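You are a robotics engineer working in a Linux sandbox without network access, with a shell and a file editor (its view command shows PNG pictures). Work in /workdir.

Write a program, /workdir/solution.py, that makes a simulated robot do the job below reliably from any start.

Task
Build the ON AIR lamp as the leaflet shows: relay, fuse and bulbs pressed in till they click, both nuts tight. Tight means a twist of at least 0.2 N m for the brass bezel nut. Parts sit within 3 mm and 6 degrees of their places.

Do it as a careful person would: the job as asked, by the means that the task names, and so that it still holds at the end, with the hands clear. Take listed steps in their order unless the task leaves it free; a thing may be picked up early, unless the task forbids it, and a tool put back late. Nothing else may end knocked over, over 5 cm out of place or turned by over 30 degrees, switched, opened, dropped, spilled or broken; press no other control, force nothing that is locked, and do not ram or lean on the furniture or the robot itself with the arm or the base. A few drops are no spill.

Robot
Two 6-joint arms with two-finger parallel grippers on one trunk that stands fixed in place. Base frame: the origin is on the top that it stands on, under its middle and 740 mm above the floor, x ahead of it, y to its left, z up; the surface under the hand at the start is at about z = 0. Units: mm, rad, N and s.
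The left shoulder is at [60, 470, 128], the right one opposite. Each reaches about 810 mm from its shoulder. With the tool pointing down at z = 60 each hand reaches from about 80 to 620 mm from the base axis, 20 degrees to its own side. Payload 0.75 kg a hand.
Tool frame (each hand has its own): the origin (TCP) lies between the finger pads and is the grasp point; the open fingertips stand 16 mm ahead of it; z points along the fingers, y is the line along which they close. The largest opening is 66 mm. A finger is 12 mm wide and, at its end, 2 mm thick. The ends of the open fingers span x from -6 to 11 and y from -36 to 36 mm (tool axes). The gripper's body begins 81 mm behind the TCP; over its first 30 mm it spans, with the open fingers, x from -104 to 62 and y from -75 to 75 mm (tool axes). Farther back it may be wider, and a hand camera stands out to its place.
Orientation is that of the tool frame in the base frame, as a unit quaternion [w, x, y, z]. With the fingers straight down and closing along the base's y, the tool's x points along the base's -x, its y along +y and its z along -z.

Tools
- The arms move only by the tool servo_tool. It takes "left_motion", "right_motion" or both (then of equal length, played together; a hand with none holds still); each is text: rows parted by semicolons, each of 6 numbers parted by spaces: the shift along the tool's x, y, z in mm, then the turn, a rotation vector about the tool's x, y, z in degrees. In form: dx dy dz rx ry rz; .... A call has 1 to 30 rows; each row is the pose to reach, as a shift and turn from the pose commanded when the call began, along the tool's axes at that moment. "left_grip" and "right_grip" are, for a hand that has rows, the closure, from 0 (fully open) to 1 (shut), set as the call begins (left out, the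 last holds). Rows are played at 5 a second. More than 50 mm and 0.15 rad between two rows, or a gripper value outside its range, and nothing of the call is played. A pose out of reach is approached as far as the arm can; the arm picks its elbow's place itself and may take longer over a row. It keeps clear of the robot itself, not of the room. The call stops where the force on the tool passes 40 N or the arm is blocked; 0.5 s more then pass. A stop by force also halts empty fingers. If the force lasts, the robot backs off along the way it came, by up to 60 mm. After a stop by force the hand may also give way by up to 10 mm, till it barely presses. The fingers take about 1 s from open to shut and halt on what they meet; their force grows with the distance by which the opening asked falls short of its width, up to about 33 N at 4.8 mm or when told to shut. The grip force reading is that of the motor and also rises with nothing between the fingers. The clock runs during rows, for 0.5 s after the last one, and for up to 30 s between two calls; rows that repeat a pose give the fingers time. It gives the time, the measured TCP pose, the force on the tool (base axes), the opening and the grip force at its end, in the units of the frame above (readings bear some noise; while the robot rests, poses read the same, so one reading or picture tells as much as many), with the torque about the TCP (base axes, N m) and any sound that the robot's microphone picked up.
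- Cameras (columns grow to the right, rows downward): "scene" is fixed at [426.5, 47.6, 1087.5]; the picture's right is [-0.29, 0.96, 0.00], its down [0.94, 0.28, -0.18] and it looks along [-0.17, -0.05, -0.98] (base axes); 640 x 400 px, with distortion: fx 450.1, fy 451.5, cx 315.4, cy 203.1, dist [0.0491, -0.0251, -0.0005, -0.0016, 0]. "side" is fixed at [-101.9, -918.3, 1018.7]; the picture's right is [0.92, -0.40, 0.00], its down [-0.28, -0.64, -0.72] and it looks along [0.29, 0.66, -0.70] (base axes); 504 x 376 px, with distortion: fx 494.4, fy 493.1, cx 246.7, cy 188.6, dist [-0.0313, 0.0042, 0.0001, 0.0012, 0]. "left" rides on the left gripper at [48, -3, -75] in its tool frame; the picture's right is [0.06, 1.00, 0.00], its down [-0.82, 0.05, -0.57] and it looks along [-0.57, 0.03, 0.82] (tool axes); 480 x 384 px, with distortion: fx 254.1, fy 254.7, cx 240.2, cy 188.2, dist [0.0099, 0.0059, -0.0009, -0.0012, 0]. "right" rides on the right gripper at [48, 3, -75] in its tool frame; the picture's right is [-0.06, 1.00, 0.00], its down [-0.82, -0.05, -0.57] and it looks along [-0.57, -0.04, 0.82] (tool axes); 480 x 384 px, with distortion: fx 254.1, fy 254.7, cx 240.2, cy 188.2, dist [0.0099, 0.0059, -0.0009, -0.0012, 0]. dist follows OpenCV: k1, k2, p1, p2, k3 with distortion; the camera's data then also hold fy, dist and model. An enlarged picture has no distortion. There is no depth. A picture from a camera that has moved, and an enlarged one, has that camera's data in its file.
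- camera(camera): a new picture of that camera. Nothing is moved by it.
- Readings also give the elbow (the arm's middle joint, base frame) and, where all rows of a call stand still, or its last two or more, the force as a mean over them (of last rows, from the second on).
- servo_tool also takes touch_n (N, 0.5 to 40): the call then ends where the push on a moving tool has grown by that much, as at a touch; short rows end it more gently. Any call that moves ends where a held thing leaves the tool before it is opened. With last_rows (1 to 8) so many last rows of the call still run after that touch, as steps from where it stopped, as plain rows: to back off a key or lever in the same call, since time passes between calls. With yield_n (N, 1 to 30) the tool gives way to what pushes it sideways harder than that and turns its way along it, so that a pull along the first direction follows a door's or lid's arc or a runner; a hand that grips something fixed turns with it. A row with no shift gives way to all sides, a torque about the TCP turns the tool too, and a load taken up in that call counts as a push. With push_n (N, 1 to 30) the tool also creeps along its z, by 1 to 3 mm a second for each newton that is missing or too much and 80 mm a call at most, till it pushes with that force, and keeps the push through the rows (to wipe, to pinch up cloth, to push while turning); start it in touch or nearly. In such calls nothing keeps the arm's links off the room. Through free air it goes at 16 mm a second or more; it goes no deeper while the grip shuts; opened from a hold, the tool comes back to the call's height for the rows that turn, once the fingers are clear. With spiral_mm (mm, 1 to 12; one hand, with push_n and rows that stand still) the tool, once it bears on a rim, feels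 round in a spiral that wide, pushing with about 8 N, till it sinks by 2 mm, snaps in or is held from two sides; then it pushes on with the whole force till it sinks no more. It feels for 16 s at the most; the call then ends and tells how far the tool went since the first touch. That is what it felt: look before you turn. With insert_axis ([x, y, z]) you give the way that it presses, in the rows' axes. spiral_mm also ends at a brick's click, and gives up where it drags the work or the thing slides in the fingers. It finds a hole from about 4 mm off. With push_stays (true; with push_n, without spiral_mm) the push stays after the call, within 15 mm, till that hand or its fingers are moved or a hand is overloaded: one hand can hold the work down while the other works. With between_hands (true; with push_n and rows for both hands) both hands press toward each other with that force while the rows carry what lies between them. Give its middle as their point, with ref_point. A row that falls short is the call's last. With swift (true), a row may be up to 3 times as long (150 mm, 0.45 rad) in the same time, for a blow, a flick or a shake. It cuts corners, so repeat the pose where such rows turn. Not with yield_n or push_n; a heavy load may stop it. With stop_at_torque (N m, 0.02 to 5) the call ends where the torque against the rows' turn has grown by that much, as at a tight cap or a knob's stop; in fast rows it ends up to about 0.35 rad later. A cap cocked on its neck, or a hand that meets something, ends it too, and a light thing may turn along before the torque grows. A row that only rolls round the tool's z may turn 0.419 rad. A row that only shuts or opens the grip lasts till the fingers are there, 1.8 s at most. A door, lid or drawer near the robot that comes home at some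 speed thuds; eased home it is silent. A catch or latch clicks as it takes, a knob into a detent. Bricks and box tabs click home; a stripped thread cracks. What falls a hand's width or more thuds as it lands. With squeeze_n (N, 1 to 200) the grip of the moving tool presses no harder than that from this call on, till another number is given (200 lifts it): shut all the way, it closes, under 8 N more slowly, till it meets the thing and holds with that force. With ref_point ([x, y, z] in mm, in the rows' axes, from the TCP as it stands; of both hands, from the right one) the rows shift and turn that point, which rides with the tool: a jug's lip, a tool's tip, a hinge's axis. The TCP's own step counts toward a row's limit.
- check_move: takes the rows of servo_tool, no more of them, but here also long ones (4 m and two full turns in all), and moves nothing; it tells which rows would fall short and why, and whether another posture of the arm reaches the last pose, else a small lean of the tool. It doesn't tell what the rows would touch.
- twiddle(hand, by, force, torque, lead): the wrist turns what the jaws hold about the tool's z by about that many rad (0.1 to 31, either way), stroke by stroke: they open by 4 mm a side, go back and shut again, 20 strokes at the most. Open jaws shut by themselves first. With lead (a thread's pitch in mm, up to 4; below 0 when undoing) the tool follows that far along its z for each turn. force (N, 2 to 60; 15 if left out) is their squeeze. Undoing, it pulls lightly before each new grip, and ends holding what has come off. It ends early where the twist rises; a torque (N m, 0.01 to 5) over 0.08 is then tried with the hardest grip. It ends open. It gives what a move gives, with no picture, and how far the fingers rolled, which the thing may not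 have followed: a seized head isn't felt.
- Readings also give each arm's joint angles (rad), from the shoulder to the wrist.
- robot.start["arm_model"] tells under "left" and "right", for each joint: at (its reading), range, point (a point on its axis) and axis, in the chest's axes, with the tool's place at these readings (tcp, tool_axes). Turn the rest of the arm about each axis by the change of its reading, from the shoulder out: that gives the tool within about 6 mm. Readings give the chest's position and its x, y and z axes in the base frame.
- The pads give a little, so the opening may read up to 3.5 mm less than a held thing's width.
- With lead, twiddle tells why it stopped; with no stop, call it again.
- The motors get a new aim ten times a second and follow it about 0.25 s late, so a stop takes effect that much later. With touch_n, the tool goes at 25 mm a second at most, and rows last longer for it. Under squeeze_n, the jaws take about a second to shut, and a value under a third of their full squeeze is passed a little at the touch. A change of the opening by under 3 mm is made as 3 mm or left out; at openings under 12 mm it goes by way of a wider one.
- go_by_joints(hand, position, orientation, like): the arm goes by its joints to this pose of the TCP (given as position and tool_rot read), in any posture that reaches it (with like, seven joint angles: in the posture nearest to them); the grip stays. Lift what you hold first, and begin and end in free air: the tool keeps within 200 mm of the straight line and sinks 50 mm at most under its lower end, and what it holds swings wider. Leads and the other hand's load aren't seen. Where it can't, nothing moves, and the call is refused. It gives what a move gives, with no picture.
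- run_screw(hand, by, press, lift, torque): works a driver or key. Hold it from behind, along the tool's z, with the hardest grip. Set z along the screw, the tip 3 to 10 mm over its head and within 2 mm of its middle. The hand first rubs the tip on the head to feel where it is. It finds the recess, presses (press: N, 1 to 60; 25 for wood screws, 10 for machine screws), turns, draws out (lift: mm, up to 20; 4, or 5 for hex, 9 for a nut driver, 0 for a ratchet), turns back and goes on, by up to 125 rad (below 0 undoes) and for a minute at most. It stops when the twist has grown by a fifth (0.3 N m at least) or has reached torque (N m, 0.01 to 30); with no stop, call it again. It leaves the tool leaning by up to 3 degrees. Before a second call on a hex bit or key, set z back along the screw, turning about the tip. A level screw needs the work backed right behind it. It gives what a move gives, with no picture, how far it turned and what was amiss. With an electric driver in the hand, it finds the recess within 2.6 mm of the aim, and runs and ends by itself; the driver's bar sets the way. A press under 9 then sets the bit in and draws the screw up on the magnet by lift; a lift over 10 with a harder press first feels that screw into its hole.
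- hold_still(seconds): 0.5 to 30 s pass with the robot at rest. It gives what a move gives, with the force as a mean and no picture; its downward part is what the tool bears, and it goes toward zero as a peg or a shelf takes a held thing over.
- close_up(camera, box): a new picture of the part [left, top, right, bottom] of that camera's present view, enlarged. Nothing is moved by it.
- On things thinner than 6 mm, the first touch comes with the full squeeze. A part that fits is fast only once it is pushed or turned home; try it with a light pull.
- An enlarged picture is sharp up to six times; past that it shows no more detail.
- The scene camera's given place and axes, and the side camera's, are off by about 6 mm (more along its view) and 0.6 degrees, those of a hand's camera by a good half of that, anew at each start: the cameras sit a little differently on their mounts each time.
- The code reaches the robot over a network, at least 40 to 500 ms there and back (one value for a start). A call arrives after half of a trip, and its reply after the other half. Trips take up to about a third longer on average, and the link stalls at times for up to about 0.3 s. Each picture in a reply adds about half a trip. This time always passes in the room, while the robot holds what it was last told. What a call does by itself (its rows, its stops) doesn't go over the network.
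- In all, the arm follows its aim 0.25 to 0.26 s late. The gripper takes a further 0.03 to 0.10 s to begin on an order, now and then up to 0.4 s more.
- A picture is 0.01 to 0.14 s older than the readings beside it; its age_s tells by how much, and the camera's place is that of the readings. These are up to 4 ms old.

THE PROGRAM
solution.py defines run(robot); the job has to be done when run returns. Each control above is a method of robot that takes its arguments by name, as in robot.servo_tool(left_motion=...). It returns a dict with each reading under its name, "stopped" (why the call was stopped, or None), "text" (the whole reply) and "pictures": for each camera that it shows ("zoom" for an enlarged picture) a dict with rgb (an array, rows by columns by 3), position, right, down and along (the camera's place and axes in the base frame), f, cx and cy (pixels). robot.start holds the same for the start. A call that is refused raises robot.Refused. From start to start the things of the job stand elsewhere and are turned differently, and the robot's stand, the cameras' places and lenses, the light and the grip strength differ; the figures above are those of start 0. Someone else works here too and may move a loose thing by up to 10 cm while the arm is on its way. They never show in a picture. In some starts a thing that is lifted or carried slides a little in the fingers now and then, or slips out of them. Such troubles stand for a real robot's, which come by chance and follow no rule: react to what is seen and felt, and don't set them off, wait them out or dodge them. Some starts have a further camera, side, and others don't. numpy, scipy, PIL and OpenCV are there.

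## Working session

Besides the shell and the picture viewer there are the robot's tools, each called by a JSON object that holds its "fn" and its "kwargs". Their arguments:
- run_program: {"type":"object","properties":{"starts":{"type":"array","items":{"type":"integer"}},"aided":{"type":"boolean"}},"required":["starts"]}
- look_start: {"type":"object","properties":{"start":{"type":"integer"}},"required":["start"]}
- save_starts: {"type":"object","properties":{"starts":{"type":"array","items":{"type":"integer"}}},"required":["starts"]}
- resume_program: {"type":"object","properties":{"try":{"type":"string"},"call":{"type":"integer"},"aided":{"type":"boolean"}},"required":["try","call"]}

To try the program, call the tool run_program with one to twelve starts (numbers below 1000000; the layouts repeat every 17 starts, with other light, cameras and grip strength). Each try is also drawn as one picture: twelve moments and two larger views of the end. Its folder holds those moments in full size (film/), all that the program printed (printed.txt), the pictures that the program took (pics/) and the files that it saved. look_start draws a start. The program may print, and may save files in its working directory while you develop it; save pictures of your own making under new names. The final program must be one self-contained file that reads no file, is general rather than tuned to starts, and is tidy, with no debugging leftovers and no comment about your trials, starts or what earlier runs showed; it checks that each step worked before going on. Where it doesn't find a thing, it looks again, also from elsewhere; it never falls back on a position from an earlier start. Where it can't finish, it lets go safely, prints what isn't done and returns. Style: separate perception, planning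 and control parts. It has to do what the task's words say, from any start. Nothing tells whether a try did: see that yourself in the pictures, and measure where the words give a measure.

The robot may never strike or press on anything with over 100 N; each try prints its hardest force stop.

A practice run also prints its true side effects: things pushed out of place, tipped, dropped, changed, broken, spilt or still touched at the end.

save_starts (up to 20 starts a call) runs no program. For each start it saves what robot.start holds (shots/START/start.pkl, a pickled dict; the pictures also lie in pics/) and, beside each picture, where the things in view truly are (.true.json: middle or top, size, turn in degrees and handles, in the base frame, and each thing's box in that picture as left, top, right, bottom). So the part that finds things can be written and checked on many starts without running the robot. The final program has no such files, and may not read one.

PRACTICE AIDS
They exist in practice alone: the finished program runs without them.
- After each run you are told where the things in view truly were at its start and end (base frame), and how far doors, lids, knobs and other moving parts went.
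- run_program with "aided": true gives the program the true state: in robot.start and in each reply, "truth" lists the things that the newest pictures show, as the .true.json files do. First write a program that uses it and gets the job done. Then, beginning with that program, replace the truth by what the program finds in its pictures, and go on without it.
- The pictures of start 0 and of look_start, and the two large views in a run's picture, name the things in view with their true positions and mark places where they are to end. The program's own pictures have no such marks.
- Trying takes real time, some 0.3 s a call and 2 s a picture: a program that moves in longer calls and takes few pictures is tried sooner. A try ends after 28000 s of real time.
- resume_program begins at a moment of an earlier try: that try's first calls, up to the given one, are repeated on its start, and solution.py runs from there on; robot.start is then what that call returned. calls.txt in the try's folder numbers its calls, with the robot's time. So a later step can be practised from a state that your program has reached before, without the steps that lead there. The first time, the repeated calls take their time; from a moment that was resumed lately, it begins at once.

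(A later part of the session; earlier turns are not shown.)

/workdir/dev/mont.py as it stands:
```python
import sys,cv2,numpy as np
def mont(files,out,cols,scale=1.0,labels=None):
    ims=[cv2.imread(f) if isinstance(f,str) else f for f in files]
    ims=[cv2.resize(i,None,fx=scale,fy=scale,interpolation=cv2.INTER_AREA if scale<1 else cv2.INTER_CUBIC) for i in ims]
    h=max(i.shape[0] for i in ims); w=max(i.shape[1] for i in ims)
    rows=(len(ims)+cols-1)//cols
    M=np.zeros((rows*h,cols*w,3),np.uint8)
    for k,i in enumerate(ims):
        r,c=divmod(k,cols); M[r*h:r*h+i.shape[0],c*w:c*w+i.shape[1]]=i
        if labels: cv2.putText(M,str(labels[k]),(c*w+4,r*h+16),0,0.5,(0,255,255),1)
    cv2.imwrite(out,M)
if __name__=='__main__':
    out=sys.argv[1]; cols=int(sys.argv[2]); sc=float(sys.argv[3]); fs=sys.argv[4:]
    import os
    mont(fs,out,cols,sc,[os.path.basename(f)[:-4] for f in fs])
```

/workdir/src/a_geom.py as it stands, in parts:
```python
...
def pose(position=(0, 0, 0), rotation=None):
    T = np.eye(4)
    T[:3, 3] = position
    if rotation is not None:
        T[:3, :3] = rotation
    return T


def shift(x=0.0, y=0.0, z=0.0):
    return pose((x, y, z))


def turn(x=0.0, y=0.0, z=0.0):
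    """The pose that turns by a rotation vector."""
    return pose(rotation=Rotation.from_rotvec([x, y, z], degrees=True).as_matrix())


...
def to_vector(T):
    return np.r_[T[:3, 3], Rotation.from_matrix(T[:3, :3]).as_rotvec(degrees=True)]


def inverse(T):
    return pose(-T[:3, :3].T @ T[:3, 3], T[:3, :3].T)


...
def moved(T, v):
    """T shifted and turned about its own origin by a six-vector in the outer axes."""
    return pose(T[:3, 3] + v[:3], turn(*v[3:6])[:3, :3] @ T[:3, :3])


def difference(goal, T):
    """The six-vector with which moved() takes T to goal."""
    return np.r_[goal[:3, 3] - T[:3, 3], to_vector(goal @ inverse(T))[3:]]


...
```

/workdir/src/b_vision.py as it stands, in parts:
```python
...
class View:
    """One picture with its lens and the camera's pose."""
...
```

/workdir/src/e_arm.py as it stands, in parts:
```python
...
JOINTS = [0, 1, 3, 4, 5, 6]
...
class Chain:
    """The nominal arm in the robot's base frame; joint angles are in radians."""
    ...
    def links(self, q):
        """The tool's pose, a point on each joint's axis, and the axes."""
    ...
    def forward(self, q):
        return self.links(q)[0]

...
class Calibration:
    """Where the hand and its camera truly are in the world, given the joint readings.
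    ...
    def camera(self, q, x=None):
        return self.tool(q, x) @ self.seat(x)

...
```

```bash
cd /workdir; cat src/e_arm.py; cat dev/core.py; cat dev/cal1.py; cat dev/dl.py
```

```text
# ======================================================================================
# Control, part 1: kinematics, calibration and motion of one arm.
# ======================================================================================

JOINTS = [0, 1, 3, 4, 5, 6]


def about_y(a):
    c, s = np.cos(a), np.sin(a)
    return np.array([[c, 0, s], [0, 1, 0], [-s, 0, c]])


def about_z(a):
    c, s = np.cos(a), np.sin(a)
    return np.array([[c, -s, 0], [s, c, 0], [0, 0, 1]])


class Chain:
    """The nominal arm in the robot's base frame; joint angles are in radians."""

    def __init__(self, model, chest):
        points, at = np.array(model["point"])[JOINTS], np.array(model["at"])[JOINTS]
        self.shoulder = points[1] + chest
        self.sense = np.sign(model["axis"][0][2])
        self.limits = np.array(model["range"])[JOINTS]
        upper = points[2] - points[1]
        self.lengths = [np.linalg.norm(v) for v in (upper, points[4] - points[2], model["tcp"] - points[4])]
        self.crank = np.arctan2(upper @ about_z(self.sense * at[0])[:, 0], upper[2]) - at[1]

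    def links(self, q):
        """The tool's pose, a point on each joint's axis, and the axes."""
        plane = about_z(self.sense * q[0])
        forearm = plane @ about_y(q[1] + q[2])
        rolled = forearm @ about_z(self.sense * q[3])
        tool = rolled @ about_y(q[4]) @ about_z(self.sense * q[5])
        elbow = self.shoulder + self.lengths[0] * (plane @ about_y(q[1] + self.crank))[:, 2]
        wrist = elbow + self.lengths[1] * forearm[:, 2]
        axes = [self.sense * UP, plane[:, 1], plane[:, 1], self.sense * forearm[:, 2], rolled[:, 1],
                self.sense * tool[:, 2]]
        points = [self.shoulder, self.shoulder, elbow, wrist, wrist, wrist]
        return pose(wrist + self.lengths[2] * tool[:, 2], tool), np.array(points), np.array(axes)

    def forward(self, q):
        return self.links(q)[0]

    def solve(self, T):
        """Joint angles, with the elbow up and the wrist bent down, or None if T is too far."""
        reach = T[:3, 3] - self.lengths[2] * T[:3, 2] - self.shoulder
        a, b, c = self.lengths[0], self.lengths[1], np.linalg.norm(reach)
        if not abs(a - b) + 1 < c < a + b - 0.1:
            return None
        swing, slope = np.arctan2(reach[1], reach[0]), np.arccos(reach[2] / c)
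        upper = slope - np.arccos((a * a + c * c - b * b) / (2 * a * c))
        fore = slope + np.arccos((b * b + c * c - a * a) / (2 * b * c))
        rest = (about_z(swing) @ about_y(fore)).T @ T[:3, :3]
        return np.array([self.sense * swing, upper - self.crank, fore - upper + self.crank,
                         self.sense * np.arctan2(rest[1, 2], rest[0, 2]), np.arccos(np.clip(rest[2, 2], -1, 1)),
                         self.sense * np.arctan2(rest[2, 1], -rest[2, 0])])

    def weight_torques(self, q):
        """Rough torque (N m) of the arm's own weight on each joint."""
        tool, points, axes = self.links(q)
        middles = ((points[1] + points[2]) / 2, (points[2] + points[3]) / 2, (points[3] + tool[:3, 3]) / 2)
        torques = np.zeros(6)
        for middle, kilograms, last in zip(middles, (0.8, 1.0, 0.7), (2, 3, 5)):
            lever = middle - points[:last]
            torques[:last] += kilograms * 9.81e-3 * (lever[:, 0] * axes[:last, 1] - lever[:, 1] * axes[:last, 0])
        return torques


class Calibration:
    """Where the hand and its camera truly are in the world, given the joint readings.

    Unknowns: the place of the arm's foot (6), the joints' zero offsets (6), their give under the
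    arm's weight (6) and the seat of the camera on the hand (6).
    """

    SPREAD = np.r_[15, 15, 8, 0.7, 0.7, 1.0, 1.5, 1.0, 1.5, 3.0, 2.0, 1.5,
                   0.01, 0.1, 0.2, 0.3, 0.3, 0.01, 4, 4, 4, 0.4, 0.4, 0.4]

    def __init__(self, chain, base, mount):
        self.chain, self.base, self.mount = chain, base, mount
        self.x, self.covariance = np.zeros(24), np.diag(self.SPREAD ** 2)
        self.sightings, self.seat_sighting = [], None

    def foot(self, x):
        return self.base @ shift(300, 0, 0) @ from_vector(x[:6]) @ shift(-300, 0, 0)

    def slack(self, q, x):
        return np.radians(x[6:12] + x[12:18] * self.chain.weight_torques(q))

    def seat(self, x=None):
        """The camera's pose in the tool frame."""
        return moved(self.mount, (self.x if x is None else x)[18:])

    def tool(self, q, x=None):
        x = self.x if x is None else x
        return self.foot(x) @ self.chain.forward(q + self.slack(q, x))

    def camera(self, q, x=None):
        return self.tool(q, x) @ self.seat(x)

    def joints(self, T):
        """The readings at which the tool truly has this world pose, or None."""
        q = self.chain.solve(inverse(self.foot(self.x)) @ T)
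        return None if q is None else q - self.slack(q - np.radians(self.x[6:12]), self.x)

    def camera_slope(self, q, x):
        T = self.camera(q, x)
        return np.stack([difference(self.camera(q, x + d), T) for d in np.eye(24) * 0.01], 1) / 0.01

    def doubt(self, q):
        """Spread of the camera's place (mm) and of its turn (degrees) at these readings."""
        J = self.camera_slope(q, self.x)
        variance = np.diag(J @ self.covariance @ J.T)
        return np.sqrt(variance[:3].max()), np.sqrt(variance[3:].max())

    def add(self, q, T, covariance):
        """Takes in one camera pose that was measured in the world."""
        floor = np.diag(np.r_[np.full(3, 0.15), np.full(3, 0.04)] ** 2)
        self.sightings.append((q, T, np.linalg.inv(covariance + floor)))
        self.update()

    def update(self):
        slopes = [self.camera_slope(q, self.x) for q, _, _ in self.sightings]
        for tolerance in (1e4, 100.0, 15.0, 15.0):
            matrix = np.diag(self.SPREAD ** -2.0)
            vector = -matrix @ self.x
            for J, (q, T, information) in zip(slopes, self.sightings):
                error = difference(T, self.camera(q))
                weighted = J.T @ information / (1 + error @ information @ error / tolerance)
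                matrix, vector = matrix + weighted @ J, vector + weighted @ error
            if self.seat_sighting is not None:
                offset, information = self.seat_sighting
                matrix[18:, 18:] += information
                vector[18:] += information @ (offset - self.x[18:])
            self.covariance = np.linalg.inv(matrix)
            self.x = self.x + self.covariance @ vector
import sys,glob,pickle,os,time; sys.path.insert(0,'/workdir/dev')
for _f in sorted(glob.glob('/workdir/src/*.py')): exec(compile(open(_f).read(),_f,'exec'))
np.set_printoptions(precision=2,suppress=True,linewidth=170)
def draw(entries,scale=1,gamma=False):
    out={}
    for e in entries:
        v=e[0]; rgb=(np.sqrt(v.rgb/255.)*255).astype(np.uint8) if gamma else v.rgb
        im=out.setdefault(id(v),cv2.resize(rgb,None,fx=scale,fy=scale,interpolation=cv2.INTER_CUBIC))
        t=Trace(*e,spacing=6/scale)
        for u,w in (t.pixels+0.5)*scale-0.5:
            cv2.circle(im,(int(round(u*16)),int(round(w*16))),10,(255,0,255),-1,cv2.LINE_AA,4)
    return [np.ascontiguousarray(i[:,:,::-1]) for i in out.values()]
from mont import mont
from core import *
from dl import quat2R
def with_loose(y=None):
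    return [(BOARD,np.eye(4)),(GRID,shift(110,0,10)),(BEZEL,shift(203,0,18))]
def locate(v,cal,q,things,screens=()):
    T=cal.camera(q); dp,dr=cal.doubt(q)
    reach=3*np.hypot(dp/200,np.radians(dr))*v.focal[0]
    def lay(T): return [(v,s,inverse(T)@P,[(s2,inverse(T)@P2) for s2,P2 in things if s2 is not s]+list(screens)) for s,P in things]
    if reach>6:
        maps=edge_maps(v,2.0); best=None
        for roll in (np.arange(-2,3)*dr if dr>0.7 else [0]):
            R=T@turn(0,0,roll); sl,sc=best_slide([Trace(*e,spacing=6) for e in lay(R)],maps,min(reach,60),2)
            if best is None or sc>best[0]: best=(sc,R@turn(*np.degrees(np.array([sl[1],-sl[0]])/v.focal[0]),0))
        T=best[1]
    f=fit_edges(lambda x:lay(moved(T,x)),np.r_[np.full(3,2*dp+1),np.full(3,2*dr+.3)],[12,9,7,5,4,3,2,2] if reach>6 else [5,3,2,2])
    return moved(T,f.x),f,reach
if __name__=='__main__':
  for r in ('006_start1','006_start2','006_start6'):
    S=pickle.load(open(f'runs/{r}/survey.pkl','rb'))
    for hand in ('left','right'):
        ch=Chain(S['model'][hand],np.array([0,0,128.])); D=[h for h in S['hand'] if h['hand']==hand]
        mounts=np.array([to_vector(inverse(ch.forward(np.array(h['q'])[JOINTS]))@View(h['pic']).given) for h in D])
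        m2=np.array([to_vector(inverse(pose(*h['pose']))@View(h['pic']).given) for h in D])
        print(r,hand,np.round(ch.lengths,2),np.degrees(ch.crank),mounts.mean(0),mounts.std(0),m2.mean(0),m2.std(0))
        mount=from_vector(m2.mean(0))
        cal=Calibration(ch,shift(-260+12,-S['y0']-10,4),mount); t=time.time(); errs=[]
        for h in D:
            v=View(h['pic']); q=ch.solve(v.given@inverse(mount)); pred=cal.camera(q)
            T,f,reach=locate(v,cal,q,with_loose())
            e=difference(T@inverse(mount),pred@inverse(mount)); errs.append(f'{np.linalg.norm(e[:3]):.1f}/{f.support:.2f}')
            if f.support>0.4: cal.add(q,T,f.covariance*4)
        print('  ',' '.join(errs),'%.1fs'%(time.time()-t)); print('  ',cal.x)
import numpy as np, pickle, json, os, cv2
from scipy.spatial.transform import Rotation as Rot
def quat2R(q): return Rot.from_quat([q[1],q[2],q[3],q[0]]).as_matrix()
def R2quat(R):
    q=Rot.from_matrix(R).as_quat(); return [float(q[3]),float(q[0]),float(q[1]),float(q[2])]
def Rz(a): return Rot.from_euler('z',a,degrees=True).as_matrix()
def Ry(a): return Rot.from_euler('y',a,degrees=True).as_matrix()
def Rx(a): return Rot.from_euler('x',a,degrees=True).as_matrix()
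DOWN=np.diag([-1.,1,-1])
def camR(p): return np.stack([p['right'],p['down'],p['along']],1)
def proj(p,P):
    c=(np.atleast_2d(P)-p['position'])@camR(p)
    x,y=c[:,0]/c[:,2],c[:,1]/c[:,2]
    if 'dist' in p:
        k1,k2,p1,p2,k3=p['dist']; r2=x*x+y*y; g=1+k1*r2+k2*r2*r2+k3*r2**3
        x,y=x*g+2*p1*x*y+p2*(r2+2*x*x), y*g+p1*(r2+2*y*y)+2*p2*x*y
    return np.stack([p['cx']+p['f']*x,p['cy']+p.get('fy',p['f'])*y],1)
def loadpic(f):
    p=json.load(open(f[:-4]+'.json'))
    for k in ('position','right','down','along','dist'):
        if k in p: p[k]=np.array(p[k],float)
    p['rgb']=cv2.imread(f)[:,:,::-1].copy()
    return p
class Bot:
    def __init__(s,robot):
        s.r=robot; s.last=dict(robot.start); s.log=[]
    def upd(s,r):
        s.last.update(r); return r
    def pose(s,h): return np.array(s.last[h+'_position']),quat2R(s.last[h+'_tool_rot'])
    def go(s,h,p,R,**k): return s.upd(s.r.go_by_joints(hand=h,position=[float(v) for v in p],orientation=R2quat(R),**k))
    def rows(s,h,p,R,step=25,rstep=6,hold=0):
        p0,R0=s.pose(h); d=R0.T@(np.array(p)-p0); w=np.degrees(Rot.from_matrix(R0.T@R).as_rotvec())
        n=int(min(30-hold,max(1,np.ceil(np.linalg.norm(d)/step),np.ceil(np.linalg.norm(w)/rstep))))
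        return ';'.join(' '.join(f'{v:.2f}' for v in np.r_[d,w]*min(1,i/n)) for i in range(1,n+1+hold))
    def move(s,h,p,R,step=25,hold=0,**k):
        return s.upd(s.r.servo_tool(**{h+'_motion':s.rows(h,p,R,step,hold=hold)},**k))
    def zoom(s,cam,full,P,half):
        u,v=proj(full,P)[0]; H,W=full['rgb'].shape[:2]; hv=half*H/W
        u=np.clip(u,half,W-half); v=np.clip(v,hv,H-hv)
        return s.r.close_up(camera=cam,box=[int(u-half),int(v-hv),int(u+half),int(v+hv)])['pictures']['zoom']
```

View /workdir/start0/pics/000_scene.png

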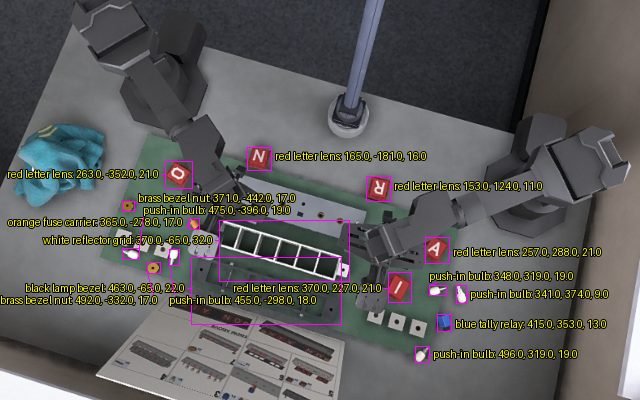

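```bash
cd /workdir; ls view shots/1 shots/1/pics; cat solution.py; cat dev/ba1.py; cat dev/rect.py; cat dev/mont.py; python3 -c "
import json;d=json.load(open('shots/1/pics/000_scene.true.json'));print(json.dumps(d)[:1800])"
```

```text
shots/1:
pics
start.pkl

shots/1/pics:
000_left.json
000_left.png
000_left.true.json
000_right.json
000_right.png
000_right.true.json
000_scene.json
000_scene.png
000_scene.true.json
000_side.json
000_side.png
000_side.true.json

view:
a.png
b.png
import sys; sys.path.insert(0,'/workdir/dev')
from kin1 import *
from dl import R2quat, quat2R, DOWN, Rz, Ry
def run(robot):
    out=[]
    robot.go_by_joints(hand='right',position=[260,-560,220],orientation=R2quat(DOWN))
    h='left'; K=Kin(robot.start['arm_model'][h],np.array([0,0,128.]))
    for p,R in (([260,120,130],DOWN),([330,380,110],DOWN),([260,0,130],Ry(-45)@DOWN)):
        r=robot.go_by_joints(hand=h,position=p,orientation=R2quat(R)); C=pose(p,R)
        qc=K.ik(C,np.array(r[h+'_joint angles'])[J6])
        def rec(r,tag):
            T=pose(r[h+'_position'],quat2R(r[h+'_tool_rot'])); qj=np.array(r[h+'_joint angles'])[J6]
            out.append(dict(tag=tag,qc=qc.copy(),qj=qj,q=K.ik(T,qj),F=r[h+'_wrist_force'],M=r[h+'_ft_torque'],t=r['time_s'],J=K.fk(qj,True)[1]))
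        rec(r,'go')
        for j in range(6):
            for s in [1]*9+[-1]*18+[1]*9:
                qc[j]+=np.radians(0.25)*s; N=K.fk(qc); v=to_vector(inverse(C)@N); C=N
                rec(robot.servo_tool(left_motion=' '.join('%.4f'%x for x in v)),j)
    pickle.dump(out,open('j.pkl','wb'))
from core import *
from functools import lru_cache
D0=dict(bx=260,bhl=175,bhw=40,bz=26,pitch=48,ring=8,sock=4.9,fx=-14,fr=4.4,rx=12,rhx=5.2,rhy=7.2,sy=158,sr=3,sz=79,mx0=185,mx1=505,my=400,hx=445,hy=260,hp=50,hw=17,hz=26,hr=5.7,rlx=380,rly=235,gl=146,gw=29,gz=50,gcy=22,gcx=25,ew=14,ez=53,el=170,er=3.6,zl=172,zw=29,zz=26,wx=22.4,wy=20.4,zr=3.6)
names=list(D0)
@lru_cache(200)
def build(t):
    class d: pass
    for n,v in zip(names,t): setattr(d,n,v)
    s=Shape(); c=(d.bx,0)
    s.box(d.bhw,d.bhl,10,d.bz,c)
    for k in (2.5,1.5,-.5,-1.5,-2.5):
        s.mark(ring(d.ring,d.bz,(d.bx,k*d.pitch))).mark(ring(d.sock,d.bz,(d.bx,k*d.pitch)))
    s.mark(ring(d.fr,d.bz,(d.bx+d.fx,d.pitch/2))).mark(rectangle(d.rhx,d.rhy,d.bz,(d.bx+d.rx,d.pitch/2)))
    for g in (1,-1):
        s.lathe([(d.sr,d.bz),(d.sr,d.sz)],(d.bx,g*d.sy))
        for k in range(3):
            c=(d.hx,g*(d.hy+k*d.hp)); s.box(d.hw,d.hw,10,d.hz,c).mark(ring(d.hr,d.hz,c))
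        s.box(d.ew,(d.el-d.gl)/2,10,d.ez,(370,g*(d.el+d.gl)/2)).mark(ring(d.er,d.ez,(370,g*d.sy)))
        s.mark(ring(d.zr,d.zz,(463,g*d.sy)))
    s.box(d.hw,d.hw,10,d.hz,(d.rlx,d.rly))
    s.mark(rectangle((d.mx1-d.mx0)/2,d.my,10,((d.mx1+d.mx0)/2,0)))
    s.box(d.gw,d.gl,10,d.gz,(370,0))
    s.box(d.zw,d.zl,18,d.zz,(463,0))
    for k in (2.5,1.5,.5,-.5,-1.5,-2.5):
        s.mark(rectangle(d.gcx,d.gcy,d.gz,(370,k*d.pitch)))
        if k!=.5: s.mark(rectangle(d.wx,d.wy,d.zz,(463,k*d.pitch)))
    return s
if __name__=='__main__':
  sets=[]
  for r in ('005_start1','005_start4','005_start7','005_start13','006_start2','006_start6'):
    S=pickle.load(open(f'runs/{r}/survey.pkl','rb'))
    pics=S['tiles']+S.get('z',[])
    vs=[View(p) for p in pics]; W=shift(0,S['y0'],0)
    sh=build(tuple(D0.values()))
    full=View(S['scene']); T=full.T
    tr=Trace(full,sh,inverse(T)@W,spacing=2)
    sl,sc=best_slide([tr],edge_maps(full,1),20,1)
    c=full.project([[350,S['y0'],20]]); d=full.on_level(c+sl,20)[0]-full.on_level(c,20)[0]
    W=shift(*d)@W; piv=shift(350,0,20)
    f=fit_edges(lambda x:[(v,sh,inverse(T)@W@piv@from_vector(x)@inverse(piv),()) for v in vs],[10,10,10,1,1,1],[12,8,5,4],spacing=8)
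    print(r,sl,sc,f.x,f.support,f.count)
    sets.append((vs,inverse(T)@W@piv@from_vector(f.x)@inverse(piv)))
  base=np.array(list(D0.values()),float); n=len(base)
  def layout(x):
    sh=build(tuple(base+x[:n])); out=[]
    for k,(vs,M) in enumerate(sets):
        A=M@piv@from_vector(x[n+6*k:n+6*k+6])@inverse(piv)
        out+=[(v,sh,A,()) for v in vs]
    return out
  spread=np.r_[np.full(n,3.),np.tile([5,5,5,1,1,1],len(sets))]
  spread[names.index('el')]=0.01; spread[names.index('ez')]=0.01
  f=fit_edges(layout,spread,[10,7,5,4,3,2.5,2],spacing=8)
  print(f.support,f.count); print({k:round(float(v),2) for k,v in zip(names,base+f.x[:n])})
  pickle.dump(tuple(base+f.x[:n]),open('dev/dims.pkl','wb'))
  L=layout(f.x); 
import sys; sys.path.insert(0,'/workdir/dev')
from dl import *
def ortho(pics,z,xr,yr,res):
    xs=np.arange(xr[1],xr[0],-res); ys=np.arange(yr[1],yr[0],-res)
    X,Y=np.meshgrid(xs,ys,indexing='ij'); P=np.stack([X.ravel(),Y.ravel(),np.full(X.size,z)],1)
    out=np.zeros(X.shape+(3,),np.uint8); best=np.full(X.shape,-1.0)
    for p in pics:
        uv=proj(p,P).reshape(X.shape+(2,)).astype(np.float32); H,W=p['rgb'].shape[:2]
        m=np.minimum(np.minimum(uv[...,0],W-1-uv[...,0]),np.minimum(uv[...,1],H-1-uv[...,1]))
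        im=cv2.remap(p['rgb'],uv[...,0],uv[...,1],cv2.INTER_LINEAR)
        k=(m>0)&(m>best); out[k]=im[k]; best[k]=m[k]
    return out
def ticks(im,xr,yr,res,step=20):
    im=im.copy()
    for x in np.arange(np.ceil(xr[0]/step)*step,xr[1],step):
        r=int((xr[1]-x)/res); cv2.line(im,(0,r),(10,r),(255,255,0),1); cv2.putText(im,f'{x:.0f}',(12,r+4),0,0.35,(255,255,0),1)
    for y in np.arange(np.ceil(yr[0]/step)*step,yr[1],step):
        c=int((yr[1]-y)/res); cv2.line(im,(c,0),(c,10),(255,255,0),1); cv2.putText(im,f'{y:.0f}',(c-10,22),0,0.35,(255,255,0),1)
    return im
def save(f,im): cv2.imwrite(f,im[:,:,::-1])
import sys,cv2,numpy as np
def mont(files,out,cols,scale=1.0,labels=None):
    ims=[cv2.imread(f) if isinstance(f,str) else f for f in files]
    ims=[cv2.resize(i,None,fx=scale,fy=scale,interpolation=cv2.INTER_AREA if scale<1 else cv2.INTER_CUBIC) for i in ims]
    h=max(i.shape[0] for i in ims); w=max(i.shape[1] for i in ims)
    rows=(len(ims)+cols-1)//cols
    M=np.zeros((rows*h,cols*w,3),np.uint8)
    for k,i in enumerate(ims):
        r,c=divmod(k,cols); M[r*h:r*h+i.shape[0],c*w:c*w+i.shape[1]]=i
        if labels: cv2.putText(M,str(labels[k]),(c*w+4,r*h+16),0,0.5,(0,255,255),1)
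    cv2.imwrite(out,M)
if __name__=='__main__':
    out=sys.argv[1]; cols=int(sys.argv[2]); sc=float(sys.argv[3]); fs=sys.argv[4:]
    import os
    mont(fs,out,cols,sc,[os.path.basename(f)[:-4] for f in fs])
{"time_s": 0.0, "things": [{"name": "white reflector grid", "centre": [370.0, 35.0, 32.0], "size": [340.0, 58.0, 43.0], "yaw": -90.0, "tilt": 0, "foot_top_z": [10.0, 53.0], "box": [258, 146, 411, 210]}, {"name": "red letter lens", "centre": [170.0, -60.0, 17.0], "size": [47.0, 55.0, 22.0], "yaw": -38.0, "tilt": 13, "foot_top_z": [-1.0, 36.0], "box": [334, 259, 368, 293]}, {"name": "red letter lens", "centre": [230.0, -377.0, 17.0], "size": [47.0, 55.0, 21.0], "yaw": 88.0, "tilt": 19, "foot_top_z": [-1.0, 35.0], "box": [494, 276, 520, 309]}, {"name": "red letter lens", "centre": [147.0, 274.0, 11.0], "size": [47.0, 55.0, 21.0], "yaw": 120.0, "tilt": 0, "foot_top_z": [0.0, 21.0], "box": [185, 230, 211, 258]}, {"name": "red letter lens", "centre": [453.0, 473.0, 11.0], "size": [47.0, 55.0, 21.0], "yaw": -68.0, "tilt": 0, "foot_top_z": [0.0, 21.0], "box": [156, 97, 176, 116]}, {"name": "red letter lens", "centre": [282.0, 366.0, 21.0], "size": [47.0, 55.0, 22.0], "yaw": -115.0, "tilt": 0, "foot_top_z": [10.0, 32.0], "box": [164, 162, 196, 191]}, {"name": "black lamp bezel", "centre": [463.0, 35.0, 22.0], "size": [344.0, 58.0, 8.0], "yaw": -90.0, "tilt": 0, "foot_top_z": [18.0, 26.0], "box": [269, 116, 420, 176]}, {"name": "blue tally relay", "centre": [323.0, 259.0, 19.0], "size": [22.0, 17.0, 35.0], "yaw": -18.0, "tilt": 90, "foot_top_z": [10.0, 27.0], "box": [224, 166, 241, 181]}, {"name": "orange fuse carrier", "centre": [296.0, -186.0, 17.0], "size": [14.0, 14.0, 29.0], "yaw": 136.0, "tilt": 90, "foot_top_z": [10.0, 24.0], "box": [417, 232, 430, 242]}, {"name": "push-in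 bulb", "centre": [477.0, 261.0, 19.0], "size": [18.0, 18.0, 39.0], "yaw": -60.0, "tilt": 90, "foot_top_z": [10.0, 28.0], "box": [245, 113, 262, 121]}, {"name": "push-in bulb", "centre": [381.0, 459.0, 9.
```

```bash
cd /workdir; cat > dev/t3.py <<'E'
from core import *
S=pickle.load(open('runs/006_start1/survey.pkl','rb'))
for hand in ('left','right'):
    ch=Chain(S['model'][hand],np.array([0,0,128.])); print(hand,np.degrees(ch.limits).round(0).tolist(),ch.sense,np.degrees(ch.crank))
    for h in [h for h in S['hand'] if h['hand']==hand][:9]:
        T=pose(*h['pose']); q=np.array(h['q'])[JOINTS]
        print(T[:3,3],to_vector(inverse(T)@View(h['pic']).given), difference(ch.forward(q),T), h['pic'].get('age_s'))
print(h['pic'].keys())
E
python3 dev/t3.py
```

```text
left [[-175.0, 175.0], [-104.0, 70.0], [2.0, 178.0], [-175.0, 175.0], [-105.0, 126.0], [-175.0, 175.0]] -1.0 11.224370929828545
[302.1 313.8 136.9] [ 48.28  -2.46 -74.38 -28.06 -26.4   83.72] [ 0.1   0.27 -0.04  0.01  0.06 -0.01] 0.085
[260.8 132.  172.9] [ 48.46  -3.12 -74.65 -28.05 -26.51  83.73] [ 0.03 -0.18  0.24 -0.03 -0.08 -0.06] 0.087
[205.8 242.8 157.1] [ 48.25  -2.94 -74.38 -27.88 -26.47  83.63] [0.09 0.27 0.05 0.04 0.17 0.06] 0.089
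[354.8  88.9 149.8] [ 48.29  -2.84 -74.54 -28.07 -26.55  83.71] [ 0.33  0.42 -0.11  0.02 -0.1  -0.18] 0.098
[239.4  72.9 158.4] [ 47.76  -3.49 -74.78 -28.08 -26.57  83.61] [ 0.23  0.08  0.18 -0.02  0.04  0.02] 0.083
[396.2 317.  163.8] [ 48.33  -2.84 -74.51 -27.99 -26.47  83.61] [ 0.06 -0.01  0.5  -0.04 -0.04 -0.04] 0.095
[232.4 319.2 157.1] [ 48.26  -3.17 -74.61 -27.98 -26.46  83.73] [ 0.2   0.12  0.1   0.08 -0.1  -0.1 ] 0.087
[320.9 254.  161.9] [ 48.17  -2.66 -74.11 -28.08 -26.36  83.7 ] [ 0.18  0.1   0.26 -0.06 -0.01  0.03] 0.097
[303.7 144.7 128.1] [ 47.89  -2.9  -74.45 -27.96 -26.35  83.64] [ 0.12 -0.24  0.01 -0.02  0.14  0.07] 0.076
right [[-175.0, 175.0], [-104.0, 70.0], [2.0, 178.0], [-175.0, 175.0], [-105.0, 126.0], [-175.0, 175.0]] 1.0 11.234002868740292
[ 343.3 -109.6  150.8] [ 47.15   1.23 -74.34 -26.95 -28.43  90.32] [ 0.35  0.    0.55  0.12  0.   -0.01] 0.075
[220.4 -51.3 133. ] [ 47.03   1.16 -74.32 -26.89 -28.54  90.31] [ 0.11 -0.23  0.05 -0.04  0.01 -0.  ] 0.077
[ 315.9 -320.   169.9] [ 48.94   1.38 -74.29 -27.01 -28.55  90.34] [-0.   -0.17  0.44 -0.   -0.05 -0.05] 0.098
[ 349.4 -192.4  178.5] [ 48.47   1.12 -75.   -26.86 -28.54  90.21] [ 0.36 -0.1  -0.14 -0.06 -0.07  0.02] 0.1
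[ 216.  -150.8  141.5] [ 50.06   2.81 -74.44 -26.97 -28.52  90.24] [-0.23  0.17 -0.13 -0.03 -0.01  0.1 ] 0.085
[354.8 -84.7 169. ] [ 47.81   0.78 -74.68 -26.96 -28.4   90.37] [-0.04  0.16 -0.1  -0.    0.16  0.03] 0.09
[ 391.4 -122.2  140.8] [ 49.18   1.45 -74.45 -27.01 -28.57  90.24] [ 0.38 -0.14 -0.28  0.07  0.02  0.04] 0.088
[ 224.7 -237.7  135.9] [ 47.31   1.2  -74.31 -26.83 -28.53  90.28] [ 0.12 -0.13  0.16 -0.06 -0.02 -0.07] 0.093
[ 367.  -117.8  181.7] [ 48.41   0.99 -74.48 -26.94 -28.48  90.35] [-0.33  0.33  0.07 -0.04  0.05  0.02] 0.071
dict_keys(['position', 'right', 'down', 'along', 'f', 'cx', 'cy', 'fy', 'dist', 'model', 'age_s', 'rgb'])
```

```bash
cd /workdir; cat > dev/t3.py <<'E'
from core import *
for r in ('006_start1','006_start2','006_start6'):
  S=pickle.load(open(f'runs/{r}/survey.pkl','rb'))
  for hand in ('left','right'):
    ch=Chain(S['model'][hand],np.array([0,0,128.])); A=[];b=[];E=[]
    for h in [h for h in S['hand'] if h['hand']==hand]:
        T=pose(*h['pose']); q=np.array(h['q'])[JOINTS]; G=View(h['pic']).given
        A.append(np.c_[T[:3,:3],np.eye(3)]); b.append(G[:3,3]-T[:3,3]); E.append(difference(ch.forward(q),T))
    A=np.vstack(A);b=np.concatenate(b); x=np.linalg.lstsq(A,b,rcond=None)[0]; x0=np.linalg.lstsq(A[:,:3],b,rcond=None)[0]
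    print(r,hand,x,(b-A@x).std().round(2),x0,(b-A[:,:3]@x0).std().round(2),np.std(E,0))
print(h['pose'],h['q'],h['pic']['position'],h['pic']['right'])
E
python3 dev/t3.py; grep -n "left_position" runs/006_start1/calls.txt | head -2; head -c 600 runs/006_start1/calls.txt
```

```text
006_start1 left [ 47.99  -2.91 -74.91  -0.18   0.23  -0.44] 0.14 [ 48.22  -2.92 -74.51] 0.21 [0.24 0.21 0.23 0.05 0.07 0.07]
006_start1 right [ 47.97   2.91 -74.71   1.5   -1.15  -0.2 ] 0.14 [ 48.1    1.69 -74.44] 0.83 [0.23 0.25 0.26 0.06 0.07 0.07]
006_start2 left [ 47.92  -2.85 -74.79  -0.12  -0.25  -0.35] 0.15 [ 47.87  -3.   -74.44] 0.19 [0.19 0.27 0.27 0.07 0.07 0.06]
006_start2 right [ 48.16   2.85 -74.67   0.44   1.47  -0.18] 0.14 [ 47.26   3.13 -74.39] 0.59 [0.18 0.2  0.34 0.06 0.06 0.06]
006_start6 left [ 47.96  -2.85 -74.57  -0.25   0.25  -0.2 ] 0.17 [ 48.2   -2.9  -74.41] 0.24 [0.25 0.27 0.29 0.08 0.06 0.06]
006_start6 right [ 48.     2.95 -74.9    1.57  -1.2   -0.39] 0.16 [ 48.15   1.67 -74.44] 0.86 [0.26 0.22 0.31 0.08 0.07 0.06]
(array([204.2, -23.8, 144.6]), array([[-0.9 ,  0.2 ,  0.39],
       [ 0.18,  0.98, -0.1 ],
       [-0.4 , -0.02, -0.92]])) [1.429, 0.414, 0.0, 1.328, -0.412, 1.457, 1.688] [134.3  -6.  193.6] [0.26 0.97 0.  ]
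1 2.3 s go_by_joints
2 4.9 s go_by_joints
3 5.3 s camera
4 6.0 s close_up
5 6.7 s close_up
6 7.3 s close_up
7 8.0 s close_up
8 8.7 s close_up
9 9.3 s close_up
10 10.0 s close_up
11 10.6 s close_up
12 13.1 s go_by_joints
13 14.6 s hold_still
14 15.0 s camera
15 16.9 s go_by_joints
16 18.4 s hold_still
17 18.8 s camera
18 20.6 s go_by_joints
19 22.0 s hold_still
20 22.5 s camera
21 24.6 s go_by_joints
22 26.0 s hold_still
23 26.4 s camera
24 28.2 s go_by_joints
25 29.6 s hold_still
26 30.0 s camera
27 32.2 s go_by_joints
28 33.6 s hold_still
29 34.1 s camera
30 36.0 s go_by_joints
31 37.4 s hold
```

```bash
cd /workdir; cat > src/f_motion.py <<'E'


# ======================================================================================
# Control, part 2: moving the soft arms. Each joint trails its command by a sag and by a
# friction band, so the commands lead the wanted angles by what the readings have shown.
# ======================================================================================

class Setback(Exception):
    """A step did not work; the caller looks again and tries anew."""


def quaternion(T):
    x, y, z, w = Rotation.from_matrix(T[:3, :3]).as_quat()
    return [float(w), float(x), float(y), float(z)]


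def between(start, goal, share):
    return moved(start, share * difference(goal, start))


class Arm:
    """The state of one arm: what it reads, what it was told, and how its joints trail."""

    def __init__(self, name, start, base):
        self.name, self.side = name, 1 if name == "left" else -1
        self.chain = Chain(start["arm_model"][name], np.array(start["chest position"]))
        self.sag = np.radians([0.0, -0.7, -0.35, 0.0, 0.0, 0.0])
        self.band = np.radians([0.15, 0.6, 0.33, 0.18, 0.25, 0.2])
        self.read(start)
        self.aim, self.aim_known, self.last_trail = self.q + self.sag, False, [None] * 6
        mount = inverse(self.chain.forward(self.q)) @ View(start["pictures"][name]).given
        self.calibration = Calibration(self.chain, base, mount)

    def read(self, reply):
        """Takes in a reply; the joint angles are sharpened with the finer reading of the tool's place."""
        self.all_joints = np.array(reply[self.name + "_joint angles"], float)
        q = self.all_joints[JOINTS]
        w, x, y, z = reply[self.name + "_tool_rot"]
        read = pose(reply[self.name + "_position"], Rotation.from_quat([x, y, z, w]).as_matrix())
        weights = np.r_[np.full(3, 1 / 0.12), np.full(3, 1 / np.radians(0.06))]
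        error = difference(read, self.chain.forward(q))
        J = self.chain.jacobian(q) * weights[:, None]
        self.q = q + np.linalg.solve(J.T @ J + np.eye(6) / 0.0005 ** 2,
                                     J.T @ (weights * np.r_[error[:3], np.radians(error[3:])]))
        self.width = float(reply[self.name + "_grip_width"])
        self.force = np.array(reply[self.name + "_wrist_force"], float)
        self.torque = np.array(reply[self.name + "_ft_torque"], float)

    @property
    def tool(self):
        return self.calibration.tool(self.q)

    def joints(self, T):
        q = self.calibration.joints(T)
        if q is None:
            raise Setback("a pose is out of reach")
        return q

    def lead(self, path):
        """The commands that draw the joints along a path of angles."""
        way = np.sign(self.aim - self.q - self.sag) * 0.0
        aims, before = [], self.q
        for q in path:
            moving = np.abs(q - before) > JOINT_GRAIN
            way = np.where(moving, np.sign(q - before), way)
            before = np.where(moving, q, before)
            aims.append(before + self.sag + way * self.band)
        return aims

    def learn(self, before, aim_before):
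        """Updates sag and band from a move in free air that began at these readings and commands."""
        trail, travel = self.aim - self.q, self.q - before
        for j in range(6):
            way = np.sign(trail[j] - self.sag[j])
            pulled = abs(trail[j] - self.sag[j]) > self.band[j]
            if abs(travel[j]) > 3 * JOINT_GRAIN[j] and np.sign(self.aim[j] - aim_before[j]) == np.sign(travel[j]):
                way, pulled = np.sign(travel[j]), True
            if not pulled:
                continue
            last = self.last_trail[j]
            if last is not None and last[0] == -way and np.abs(self.q - last[2]).max() < 0.1:
                self.band[j] += 0.3 * (max(way * (trail[j] - last[1]) / 2, 0.0) - self.band[j])
            self.sag[j] = trail[j] - way * self.band[j]
            self.last_trail[j] = (way, trail[j], self.q)

    def rows(self, aims):
        to_command = inverse(self.chain.forward(self.aim))
        return ";".join(" ".join(f"{v:.3f}" for v in to_vector(to_command @ self.chain.forward(aim)))
                        for aim in aims)


JOINT_GRAIN = np.radians([0.02, 0.025, 0.025, 0.06, 0.06, 0.2])


class Rig:
    """Both arms and the cameras."""

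    def __init__(self, robot, base):
        self.robot = robot
        self.arms = [Arm(name, robot.start, base) for name in ("left", "right")]

    def call(self, tool, **arguments):
        try:
            self.reply = getattr(self.robot, tool)(**arguments)
        except self.robot.Refused as refusal:
            raise Setback(f"{tool} was refused: {refusal}")
        for arm in self.arms:
            arm.read(self.reply)
        return self.reply

    def play(self, aims, grip=None, **options):
        """Sends the commands {arm: joint angles for each row}; tells whether they ran to their end."""
        count = max(len(rows) for rows in aims.values())
        aims = {arm: list(rows) + [rows[-1]] * (count - len(rows)) for arm, rows in aims.items()}
        for first in range(0, count, 30):
            arguments = dict(options)
            for arm, rows in aims.items():
                arguments[arm.name + "_motion"] = arm.rows(rows[first:first + 30])
                if grip is not None:
                    arguments[arm.name + "_grip"] = float(np.clip(1 - grip / WIDEST, 0, 1))
            stopped = self.call("servo_tool", **arguments)["stopped"]
            for arm, rows in aims.items():
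                arm.aim = rows[first:first + 30][-1]
                if stopped:
                    arm.aim, arm.aim_known = arm.q + arm.sag, False
            if stopped:
                return False
        return True

    def follow(self, paths, free=True, **options):
        """Draws the arms along {arm: path of joint angles}."""
        aims = {arm: arm.lead(path) for arm, path in paths.items()}
        before = {arm: ([arm.q] + list(path))[-2] for arm, path in paths.items()}
        earlier = {arm: ([arm.aim] + aims[arm])[-2] for arm in paths}
        if not self.play({arm: rows + rows[-1:] for arm, rows in aims.items()}, **options):
            raise Setback(f"the arm was stopped: {self.reply['stopped']}")
        for arm in paths:
            if free:
                arm.learn(before[arm], earlier[arm])

    def glide(self, goals, stride=20.0, **options):
        """Moves the tools along straight lines to {arm: pose}."""
        steps = {arm: difference(goal, arm.tool) for arm, goal in goals.items()}
        count = max(int(np.ceil(max(np.linalg.norm(v[:3]) / stride, np.linalg.norm(v[3:]) / 4, 1)))
                    for v in steps.values())
        self.follow({arm: [arm.joints(moved(arm.tool, v * k / count)) for k in range(1, count + 1)]
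                     for arm, v in steps.items()}, **options)

    def settle(self, goals, tolerance=0.4, tries=6, **options):
        """Corrects the tools until they stand at {arm: pose}; returns the distance left."""
        for attempt in range(tries + 1):
            errors = [difference(goal, arm.tool) for arm, goal in goals.items()]
            left = max(max(np.linalg.norm(v[:3]), np.linalg.norm(v[3:]) / 1.5) for v in errors)
            if left < tolerance or attempt == tries:
                return left
            self.glide(goals, **options)

    def swing(self, arm, q):
        """Turns the joints evenly to these angles."""
        shares = np.linspace(0, 1, 25)
        tools = [arm.chain.forward(arm.q + s * (q - arm.q)) for s in shares]
        steps = np.array([difference(b, a) for a, b in zip(tools, tools[1:])])
        pace = max(np.linalg.norm(steps[:, :3], axis=1).max() / 32, np.linalg.norm(steps[:, 3:], axis=1).max() / 6)
        count = int(np.ceil(24 * pace * 1.2)) + 1
        ease = np.interp(np.arange(1, count + 1) / count, [0, 0.15, 0.85, 1], [0, 0.09, 0.91, 1])
        self.follow({arm: [arm.q + s * (q - arm.q) for s in ease]})

    def resume(self, arm):
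        """In free air, gives the arm a command of which the program knows the exact pose."""
        if not arm.aim_known:
            T = arm.chain.forward(arm.aim)
            self.call("go_by_joints", hand=arm.name, position=[float(v) for v in T[:3, 3]],
                      orientation=quaternion(T), like=[float(v) for v in arm.all_joints])
            arm.aim_known = True

    def picture(self, camera, box=None):
        if box is None:
            return self.robot.camera(camera=camera)["pictures"][camera]
        return self.robot.close_up(camera=camera, box=[int(v) for v in box])["pictures"]["zoom"]


WIDEST = 66.0
E
python3 - <<'E'
import re
p='/workdir/src/e_arm.py'; s=open(p).read()
s=s.replace('''    def solve(self, T):
        """Joint angles''','''    def jacobian(self, q):
        tool, points, axes = self.links(q)
        return np.vstack([np.cross(axes, tool[:3, 3] - points).T, axes.T])

    def solve(self, T):
        """Joint angles''')
s=s.replace("# Control, part 1: kinematics, calibration and motion of one arm.","# Control, part 1: kinematics and calibration of one arm.")
open(p,'w').write(s)
E
cat > solution.py <<'E'
import sys; sys.path.insert(0,'/workdir/dev')
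from core import *
def run(robot):
    rig=Rig(robot,np.eye(4)); L,R=rig.arms
    rng=np.random.default_rng(0)
    for a in rig.arms: rig.resume(a)
    down=turn(y=180)
    rig.swing(R,R.joints(shift(260,-560,220)@down))
    a=L
    for p,rot in (([260,120,130],down),([330,380,110],down),([260,0,130],turn(y=-45)@down),([480,250,110],turn(z=50)@down),([260,-60,130],down)):
        G=shift(*p)@rot
        rig.swing(a,a.joints(G)); print('swing',difference(G,a.tool))
        for k in range(4):
            out=[]
            for i in range(7):
                rig.glide({a:G}); v=difference(G,a.tool); out.append('%.2f/%.2f'%(np.linalg.norm(v[:3]),np.linalg.norm(v[3:])))
            print(' ',' '.join(out),np.degrees(a.joints(G)-a.q))
            G=shift(*rng.normal(0,3,3))@G if k%2==0 else shift(0,0,-15)@G
        print(np.degrees(a.sag),np.degrees(a.band))
    # pressing on the bare table
    log=[]
    for p in ([130,250,40],[250,560,40]):
        rig.swing(a,a.joints(shift(p[0],p[1],150)@down)); rig.play({a:[a.aim]*3},grip=0)
        G=shift(*p)@down; rig.glide({a:G}); rig.settle({a:G})
        def rec(tag):
            J=a.chain.jacobian(a.q); tau=J.T@np.r_[a.force/1000,a.torque]
            log.append((tag,a.aim.copy(),a.q.copy(),tau,a.force,a.torque,a.tool)); print(tag,a.tool[:3,3],'lag',np.degrees(a.aim-a.q),'tau',tau,'F',a.force)
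        rec('free')
        q0=a.q.copy(); off=a.aim-a.q
        for k in range(1,8):
            ok=rig.play({a:[a.joints(shift(0,0,-10*k)@G)+off]*3}); rec('z%d'%k)
            if not ok: print(rig.reply['text']); break
        rig.play({a:[a.aim+(q0-a.aim)*s for s in (.25,.5,.75,1)]})
        rig.glide({a:shift(p[0],p[1],150)@down}); rig.resume(a)
    pickle.dump(log,open('press.pkl','wb'))
E
python3 - <<'E'
import sys; sys.path.insert(0,'/workdir/dev')
from core import *
import json
for s in (3,9,10):
    d=json.load(open(f'shots/{s}/pics/000_scene.true.json'))
    print(s,[(t['name'][:8],t['centre'][:2]) for t in d['things'] if t['centre'][1]>150])
E
```

```text
3 [('red lett', [292.0, 301.0]), ('red lett', [423.0, 493.0]), ('red lett', [193.0, 373.0]), ('blue tal', [348.0, 401.0]), ('push-in ', [425.0, 431.0]), ('push-in ', [490.0, 354.0]), ('push-in ', [383.0, 335.0])]
9 [('red lett', [210.0, 270.0]), ('red lett', [448.0, 481.0]), ('red lett', [273.0, 364.0]), ('blue tal', [367.0, 299.0]), ('push-in ', [388.0, 388.0]), ('push-in ', [492.0, 334.0]), ('push-in ', [374.0, 459.0])]
10 [('red lett', [283.0, 289.0]), ('red lett', [509.0, 445.0]), ('red lett', [157.0, 285.0]), ('blue tal', [308.0, 473.0]), ('push-in ', [402.0, 334.0]), ('push-in ', [303.0, 424.0]), ('push-in ', [395.0, 476.0])]
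```

```bash
cd /workdir; sed -i 's/for p in (\[130,250,40\],\[250,560,40\]):/for p in ([140,140,40],[430,600,40]):/' solution.py; python3 -c "import solution"
```

```text
(no output)
```

{"fn": "run_program", "kwargs": {"starts": [10], "aided": true}}

```text
start 10: the program ran to its end; ended at 213 s after 182 calls; force stops 2, the hardest at 61 N; side effects: none; picture: runs/009_start10/film.png
truly, at the start (base frame, mm): white reflector grid middle [370.0, 35.0, 32.0], turned -90.0 degrees; red letter lens middle [187.0, -345.0, 21.0], turned -64.0 degrees; red letter lens middle [153.0, -179.0, 15.0], turned 142.0 degrees; red letter lens middle [283.0, 289.0, 21.0], turned -176.0 degrees; red letter lens middle [509.0, 445.0, 18.0], turned 139.0 degrees; red letter lens middle [157.0, 285.0, 16.0], turned 111.0 degrees; black lamp bezel middle [463.0, 35.0, 22.0], turned -90.0 degrees; blue tally relay middle [308.0, 473.0, 9.0], turned -178.0 degrees; orange fuse carrier middle [533.0, -363.0, 7.0], turned 60.0 degrees; push-in bulb middle [402.0, 334.0, 19.0], turned 65.0 degrees; push-in bulb middle [303.0, 424.0, 19.0], turned 12.0 degrees; push-in bulb middle [395.0, 476.0, 9.0], turned 110.0 degrees; push-in bulb middle [383.0, -263.0, 19.0], turned -31.0 degrees; push-in bulb middle [376.0, -157.0, 19.0], turned 81.0 degrees; brass bezel nut middle [377.0, -215.0, 17.0], turned 86.0 degrees; brass bezel nut middle [338.0, -256.0, 17.0], turned -96.0 degrees
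truly, at the end (base frame, mm): white reflector grid middle [370.0, 35.0, 32.0], turned -90.0 degrees; red letter lens middle [187.0, -345.0, 21.0], turned -64.0 degrees; red letter lens middle [153.0, -179.0, 15.0], turned 142.0 degrees; red letter lens middle [283.0, 289.0, 21.0], turned -176.0 degrees; red letter lens middle [509.0, 445.0, 18.0], turned 139.0 degrees; red letter lens middle [157.0, 285.0, 16.0], turned 111.0 degrees; black lamp bezel middle [463.0, 35.0, 22.0], turned -90.0 degrees; blue tally relay middle [308.0, 473.0, 9.0], turned -178.0 degrees; orange fuse carrier middle [533.0, -363.0, 7.0], turned 60.0 degrees; push-in bulb middle [402.0, 334.0, 19.0], turned 65.0 degrees; push-in bulb middle [303.0, 424.0, 19.0], turned 12.0 degrees; push-in bulb middle [395.0, 476.0, 9.0], turned 110.0 degrees; push-in bulb middle [383.0, -263.0, 19.0], turned -31.0 degrees; push-in bulb middle [376.0, -157.0, 19.0], turned 81.0 degrees; brass bezel nut middle [377.0, -215.0, 17.0], turned 86.0 degrees; brass bezel nut middle [338.0, -256.0, 17.0], turned -96.0 degrees
2.098, -0.002, 0.827, 1.33]
left_elbow: [86.0, 359.9, 412.0]
right_position: [257.9, -559.3, 222.0]
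right_tool_rot: [0.006, 0.001, 1.0, -0.001]
right_wrist_force: [-0.3, 0.1, -0.4]
right_ft_torque: [-0.02, 0.0, -0.01]
right_grip_width: 66.1
right_grasp_force: 0.1
right_joint angles: [-0.428, -0.478, 0.0, 2.049, 0.003, 1.559, -0.428]
right_elbow: [-18.0, -435.0, 422.0]
left joints allow a turn about the tool's z of: [4.363, -1.745]
chest position: [-0.1, 0.1, 128.0]
chest axes: [[1.0, 0.0, 0.0], [0.0, 1.0, 0.0], [0.0, 0.0, 1.0]]
stops so far: 1, the hardest at 48 N
stopped in row 2 (left hand): the force on the tool passed its limit at 48 N (the readings are from after the stop); the commanded pose is now the measured one
free [430.24 600.34  39.74] lag [ 0.23 -0.94 -0.01 -0.2  -0.11  0.1 ] tau [-0.21 -0.7  -2.15 -0.06 -0.99  0.01] F [5.3 2.4 0.9]
z1 [430.81 599.94  35.  ] lag [ 0.19 -0.1  -0.19 -0.22  0.02  0.16] tau [-0.18 -1.26 -1.2  -0.07 -0.1   0.01] F [1.3 0.9 3.4]
z2 [431.33 600.31  24.82] lag [ 0.21 -0.15 -0.16 -0.21  0.12  0.16] tau [-0.21 -1.8  -1.67 -0.07 -0.23  0.02] F [1.7 1.1 4.5]
z3 [430.81 600.08  16.1 ] lag [ 0.2   0.05 -0.18 -0.2  -0.15  0.18] tau [-0.08 -2.51 -1.7   0.01  0.08  0.02] F [0.7 0.4 6.8]
z4 [430.71 600.19  15.63] lag [ 0.18  1.26  0.13 -0.11 -1.5   0.15] tau [ -0.48 -10.59  -3.35  -0.19   2.48   0.04] F [-9.4 -2.1 31.4]
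z5 [430.74 600.03  16.17] lag [ 0.1  -0.93 -0.35 -0.2  -0.05  0.09] tau [ 0.19 -2.   -1.25  0.08  0.11  0.01] F [ 0.4 -0.4  5.5]
time_s: 208.6
left_position: [430.7, 599.9, 16.2]
left_tool_rot: [0.01, 0.0, 1.0, 0.003]
left_wrist_force: [0.4, -0.4, 5.5]
left_ft_torque: [-0.05, 0.18, 0.01]
left_grip_width: 0.0
left_grasp_force: 0.0
left_joint angles: [-0.337, 0.311, 0.0, 1.901, -0.002, 0.909, -0.337]
left_elbow: [199.9, 519.2, 395.0]
right_position: [257.9, -559.3, 222.0]
right_tool_rot: [0.006, 0.0, 1.0, -0.001]
right_wrist_force: [-1.2, -0.3, -0.7]
right_ft_torque: [-0.01, -0.03, -0.02]
right_grip_width: 66.1
right_grasp_force: 0.0
right_joint angles: [-0.428, -0.478, 0.0, 2.049, 0.003, 1.559, -0.428]
right_elbow: [-18.0, -435.0, 422.0]
left joints allow a turn about the tool's z of: [2.618, -3.316]
chest position: [-0.1, 0.1, 128.0]
chest axes: [[1.0, -0.0001, 0.0001], [0.0001, 1.0, 0.0002], [-0.0001, -0.0002, 1.0]]
stops so far: 2, the hardest at 61 N
stopped in row 2 (left hand): the force on the tool passed its limit at 61 N (the readings are from after the stop); the commanded pose is now the measured one
```

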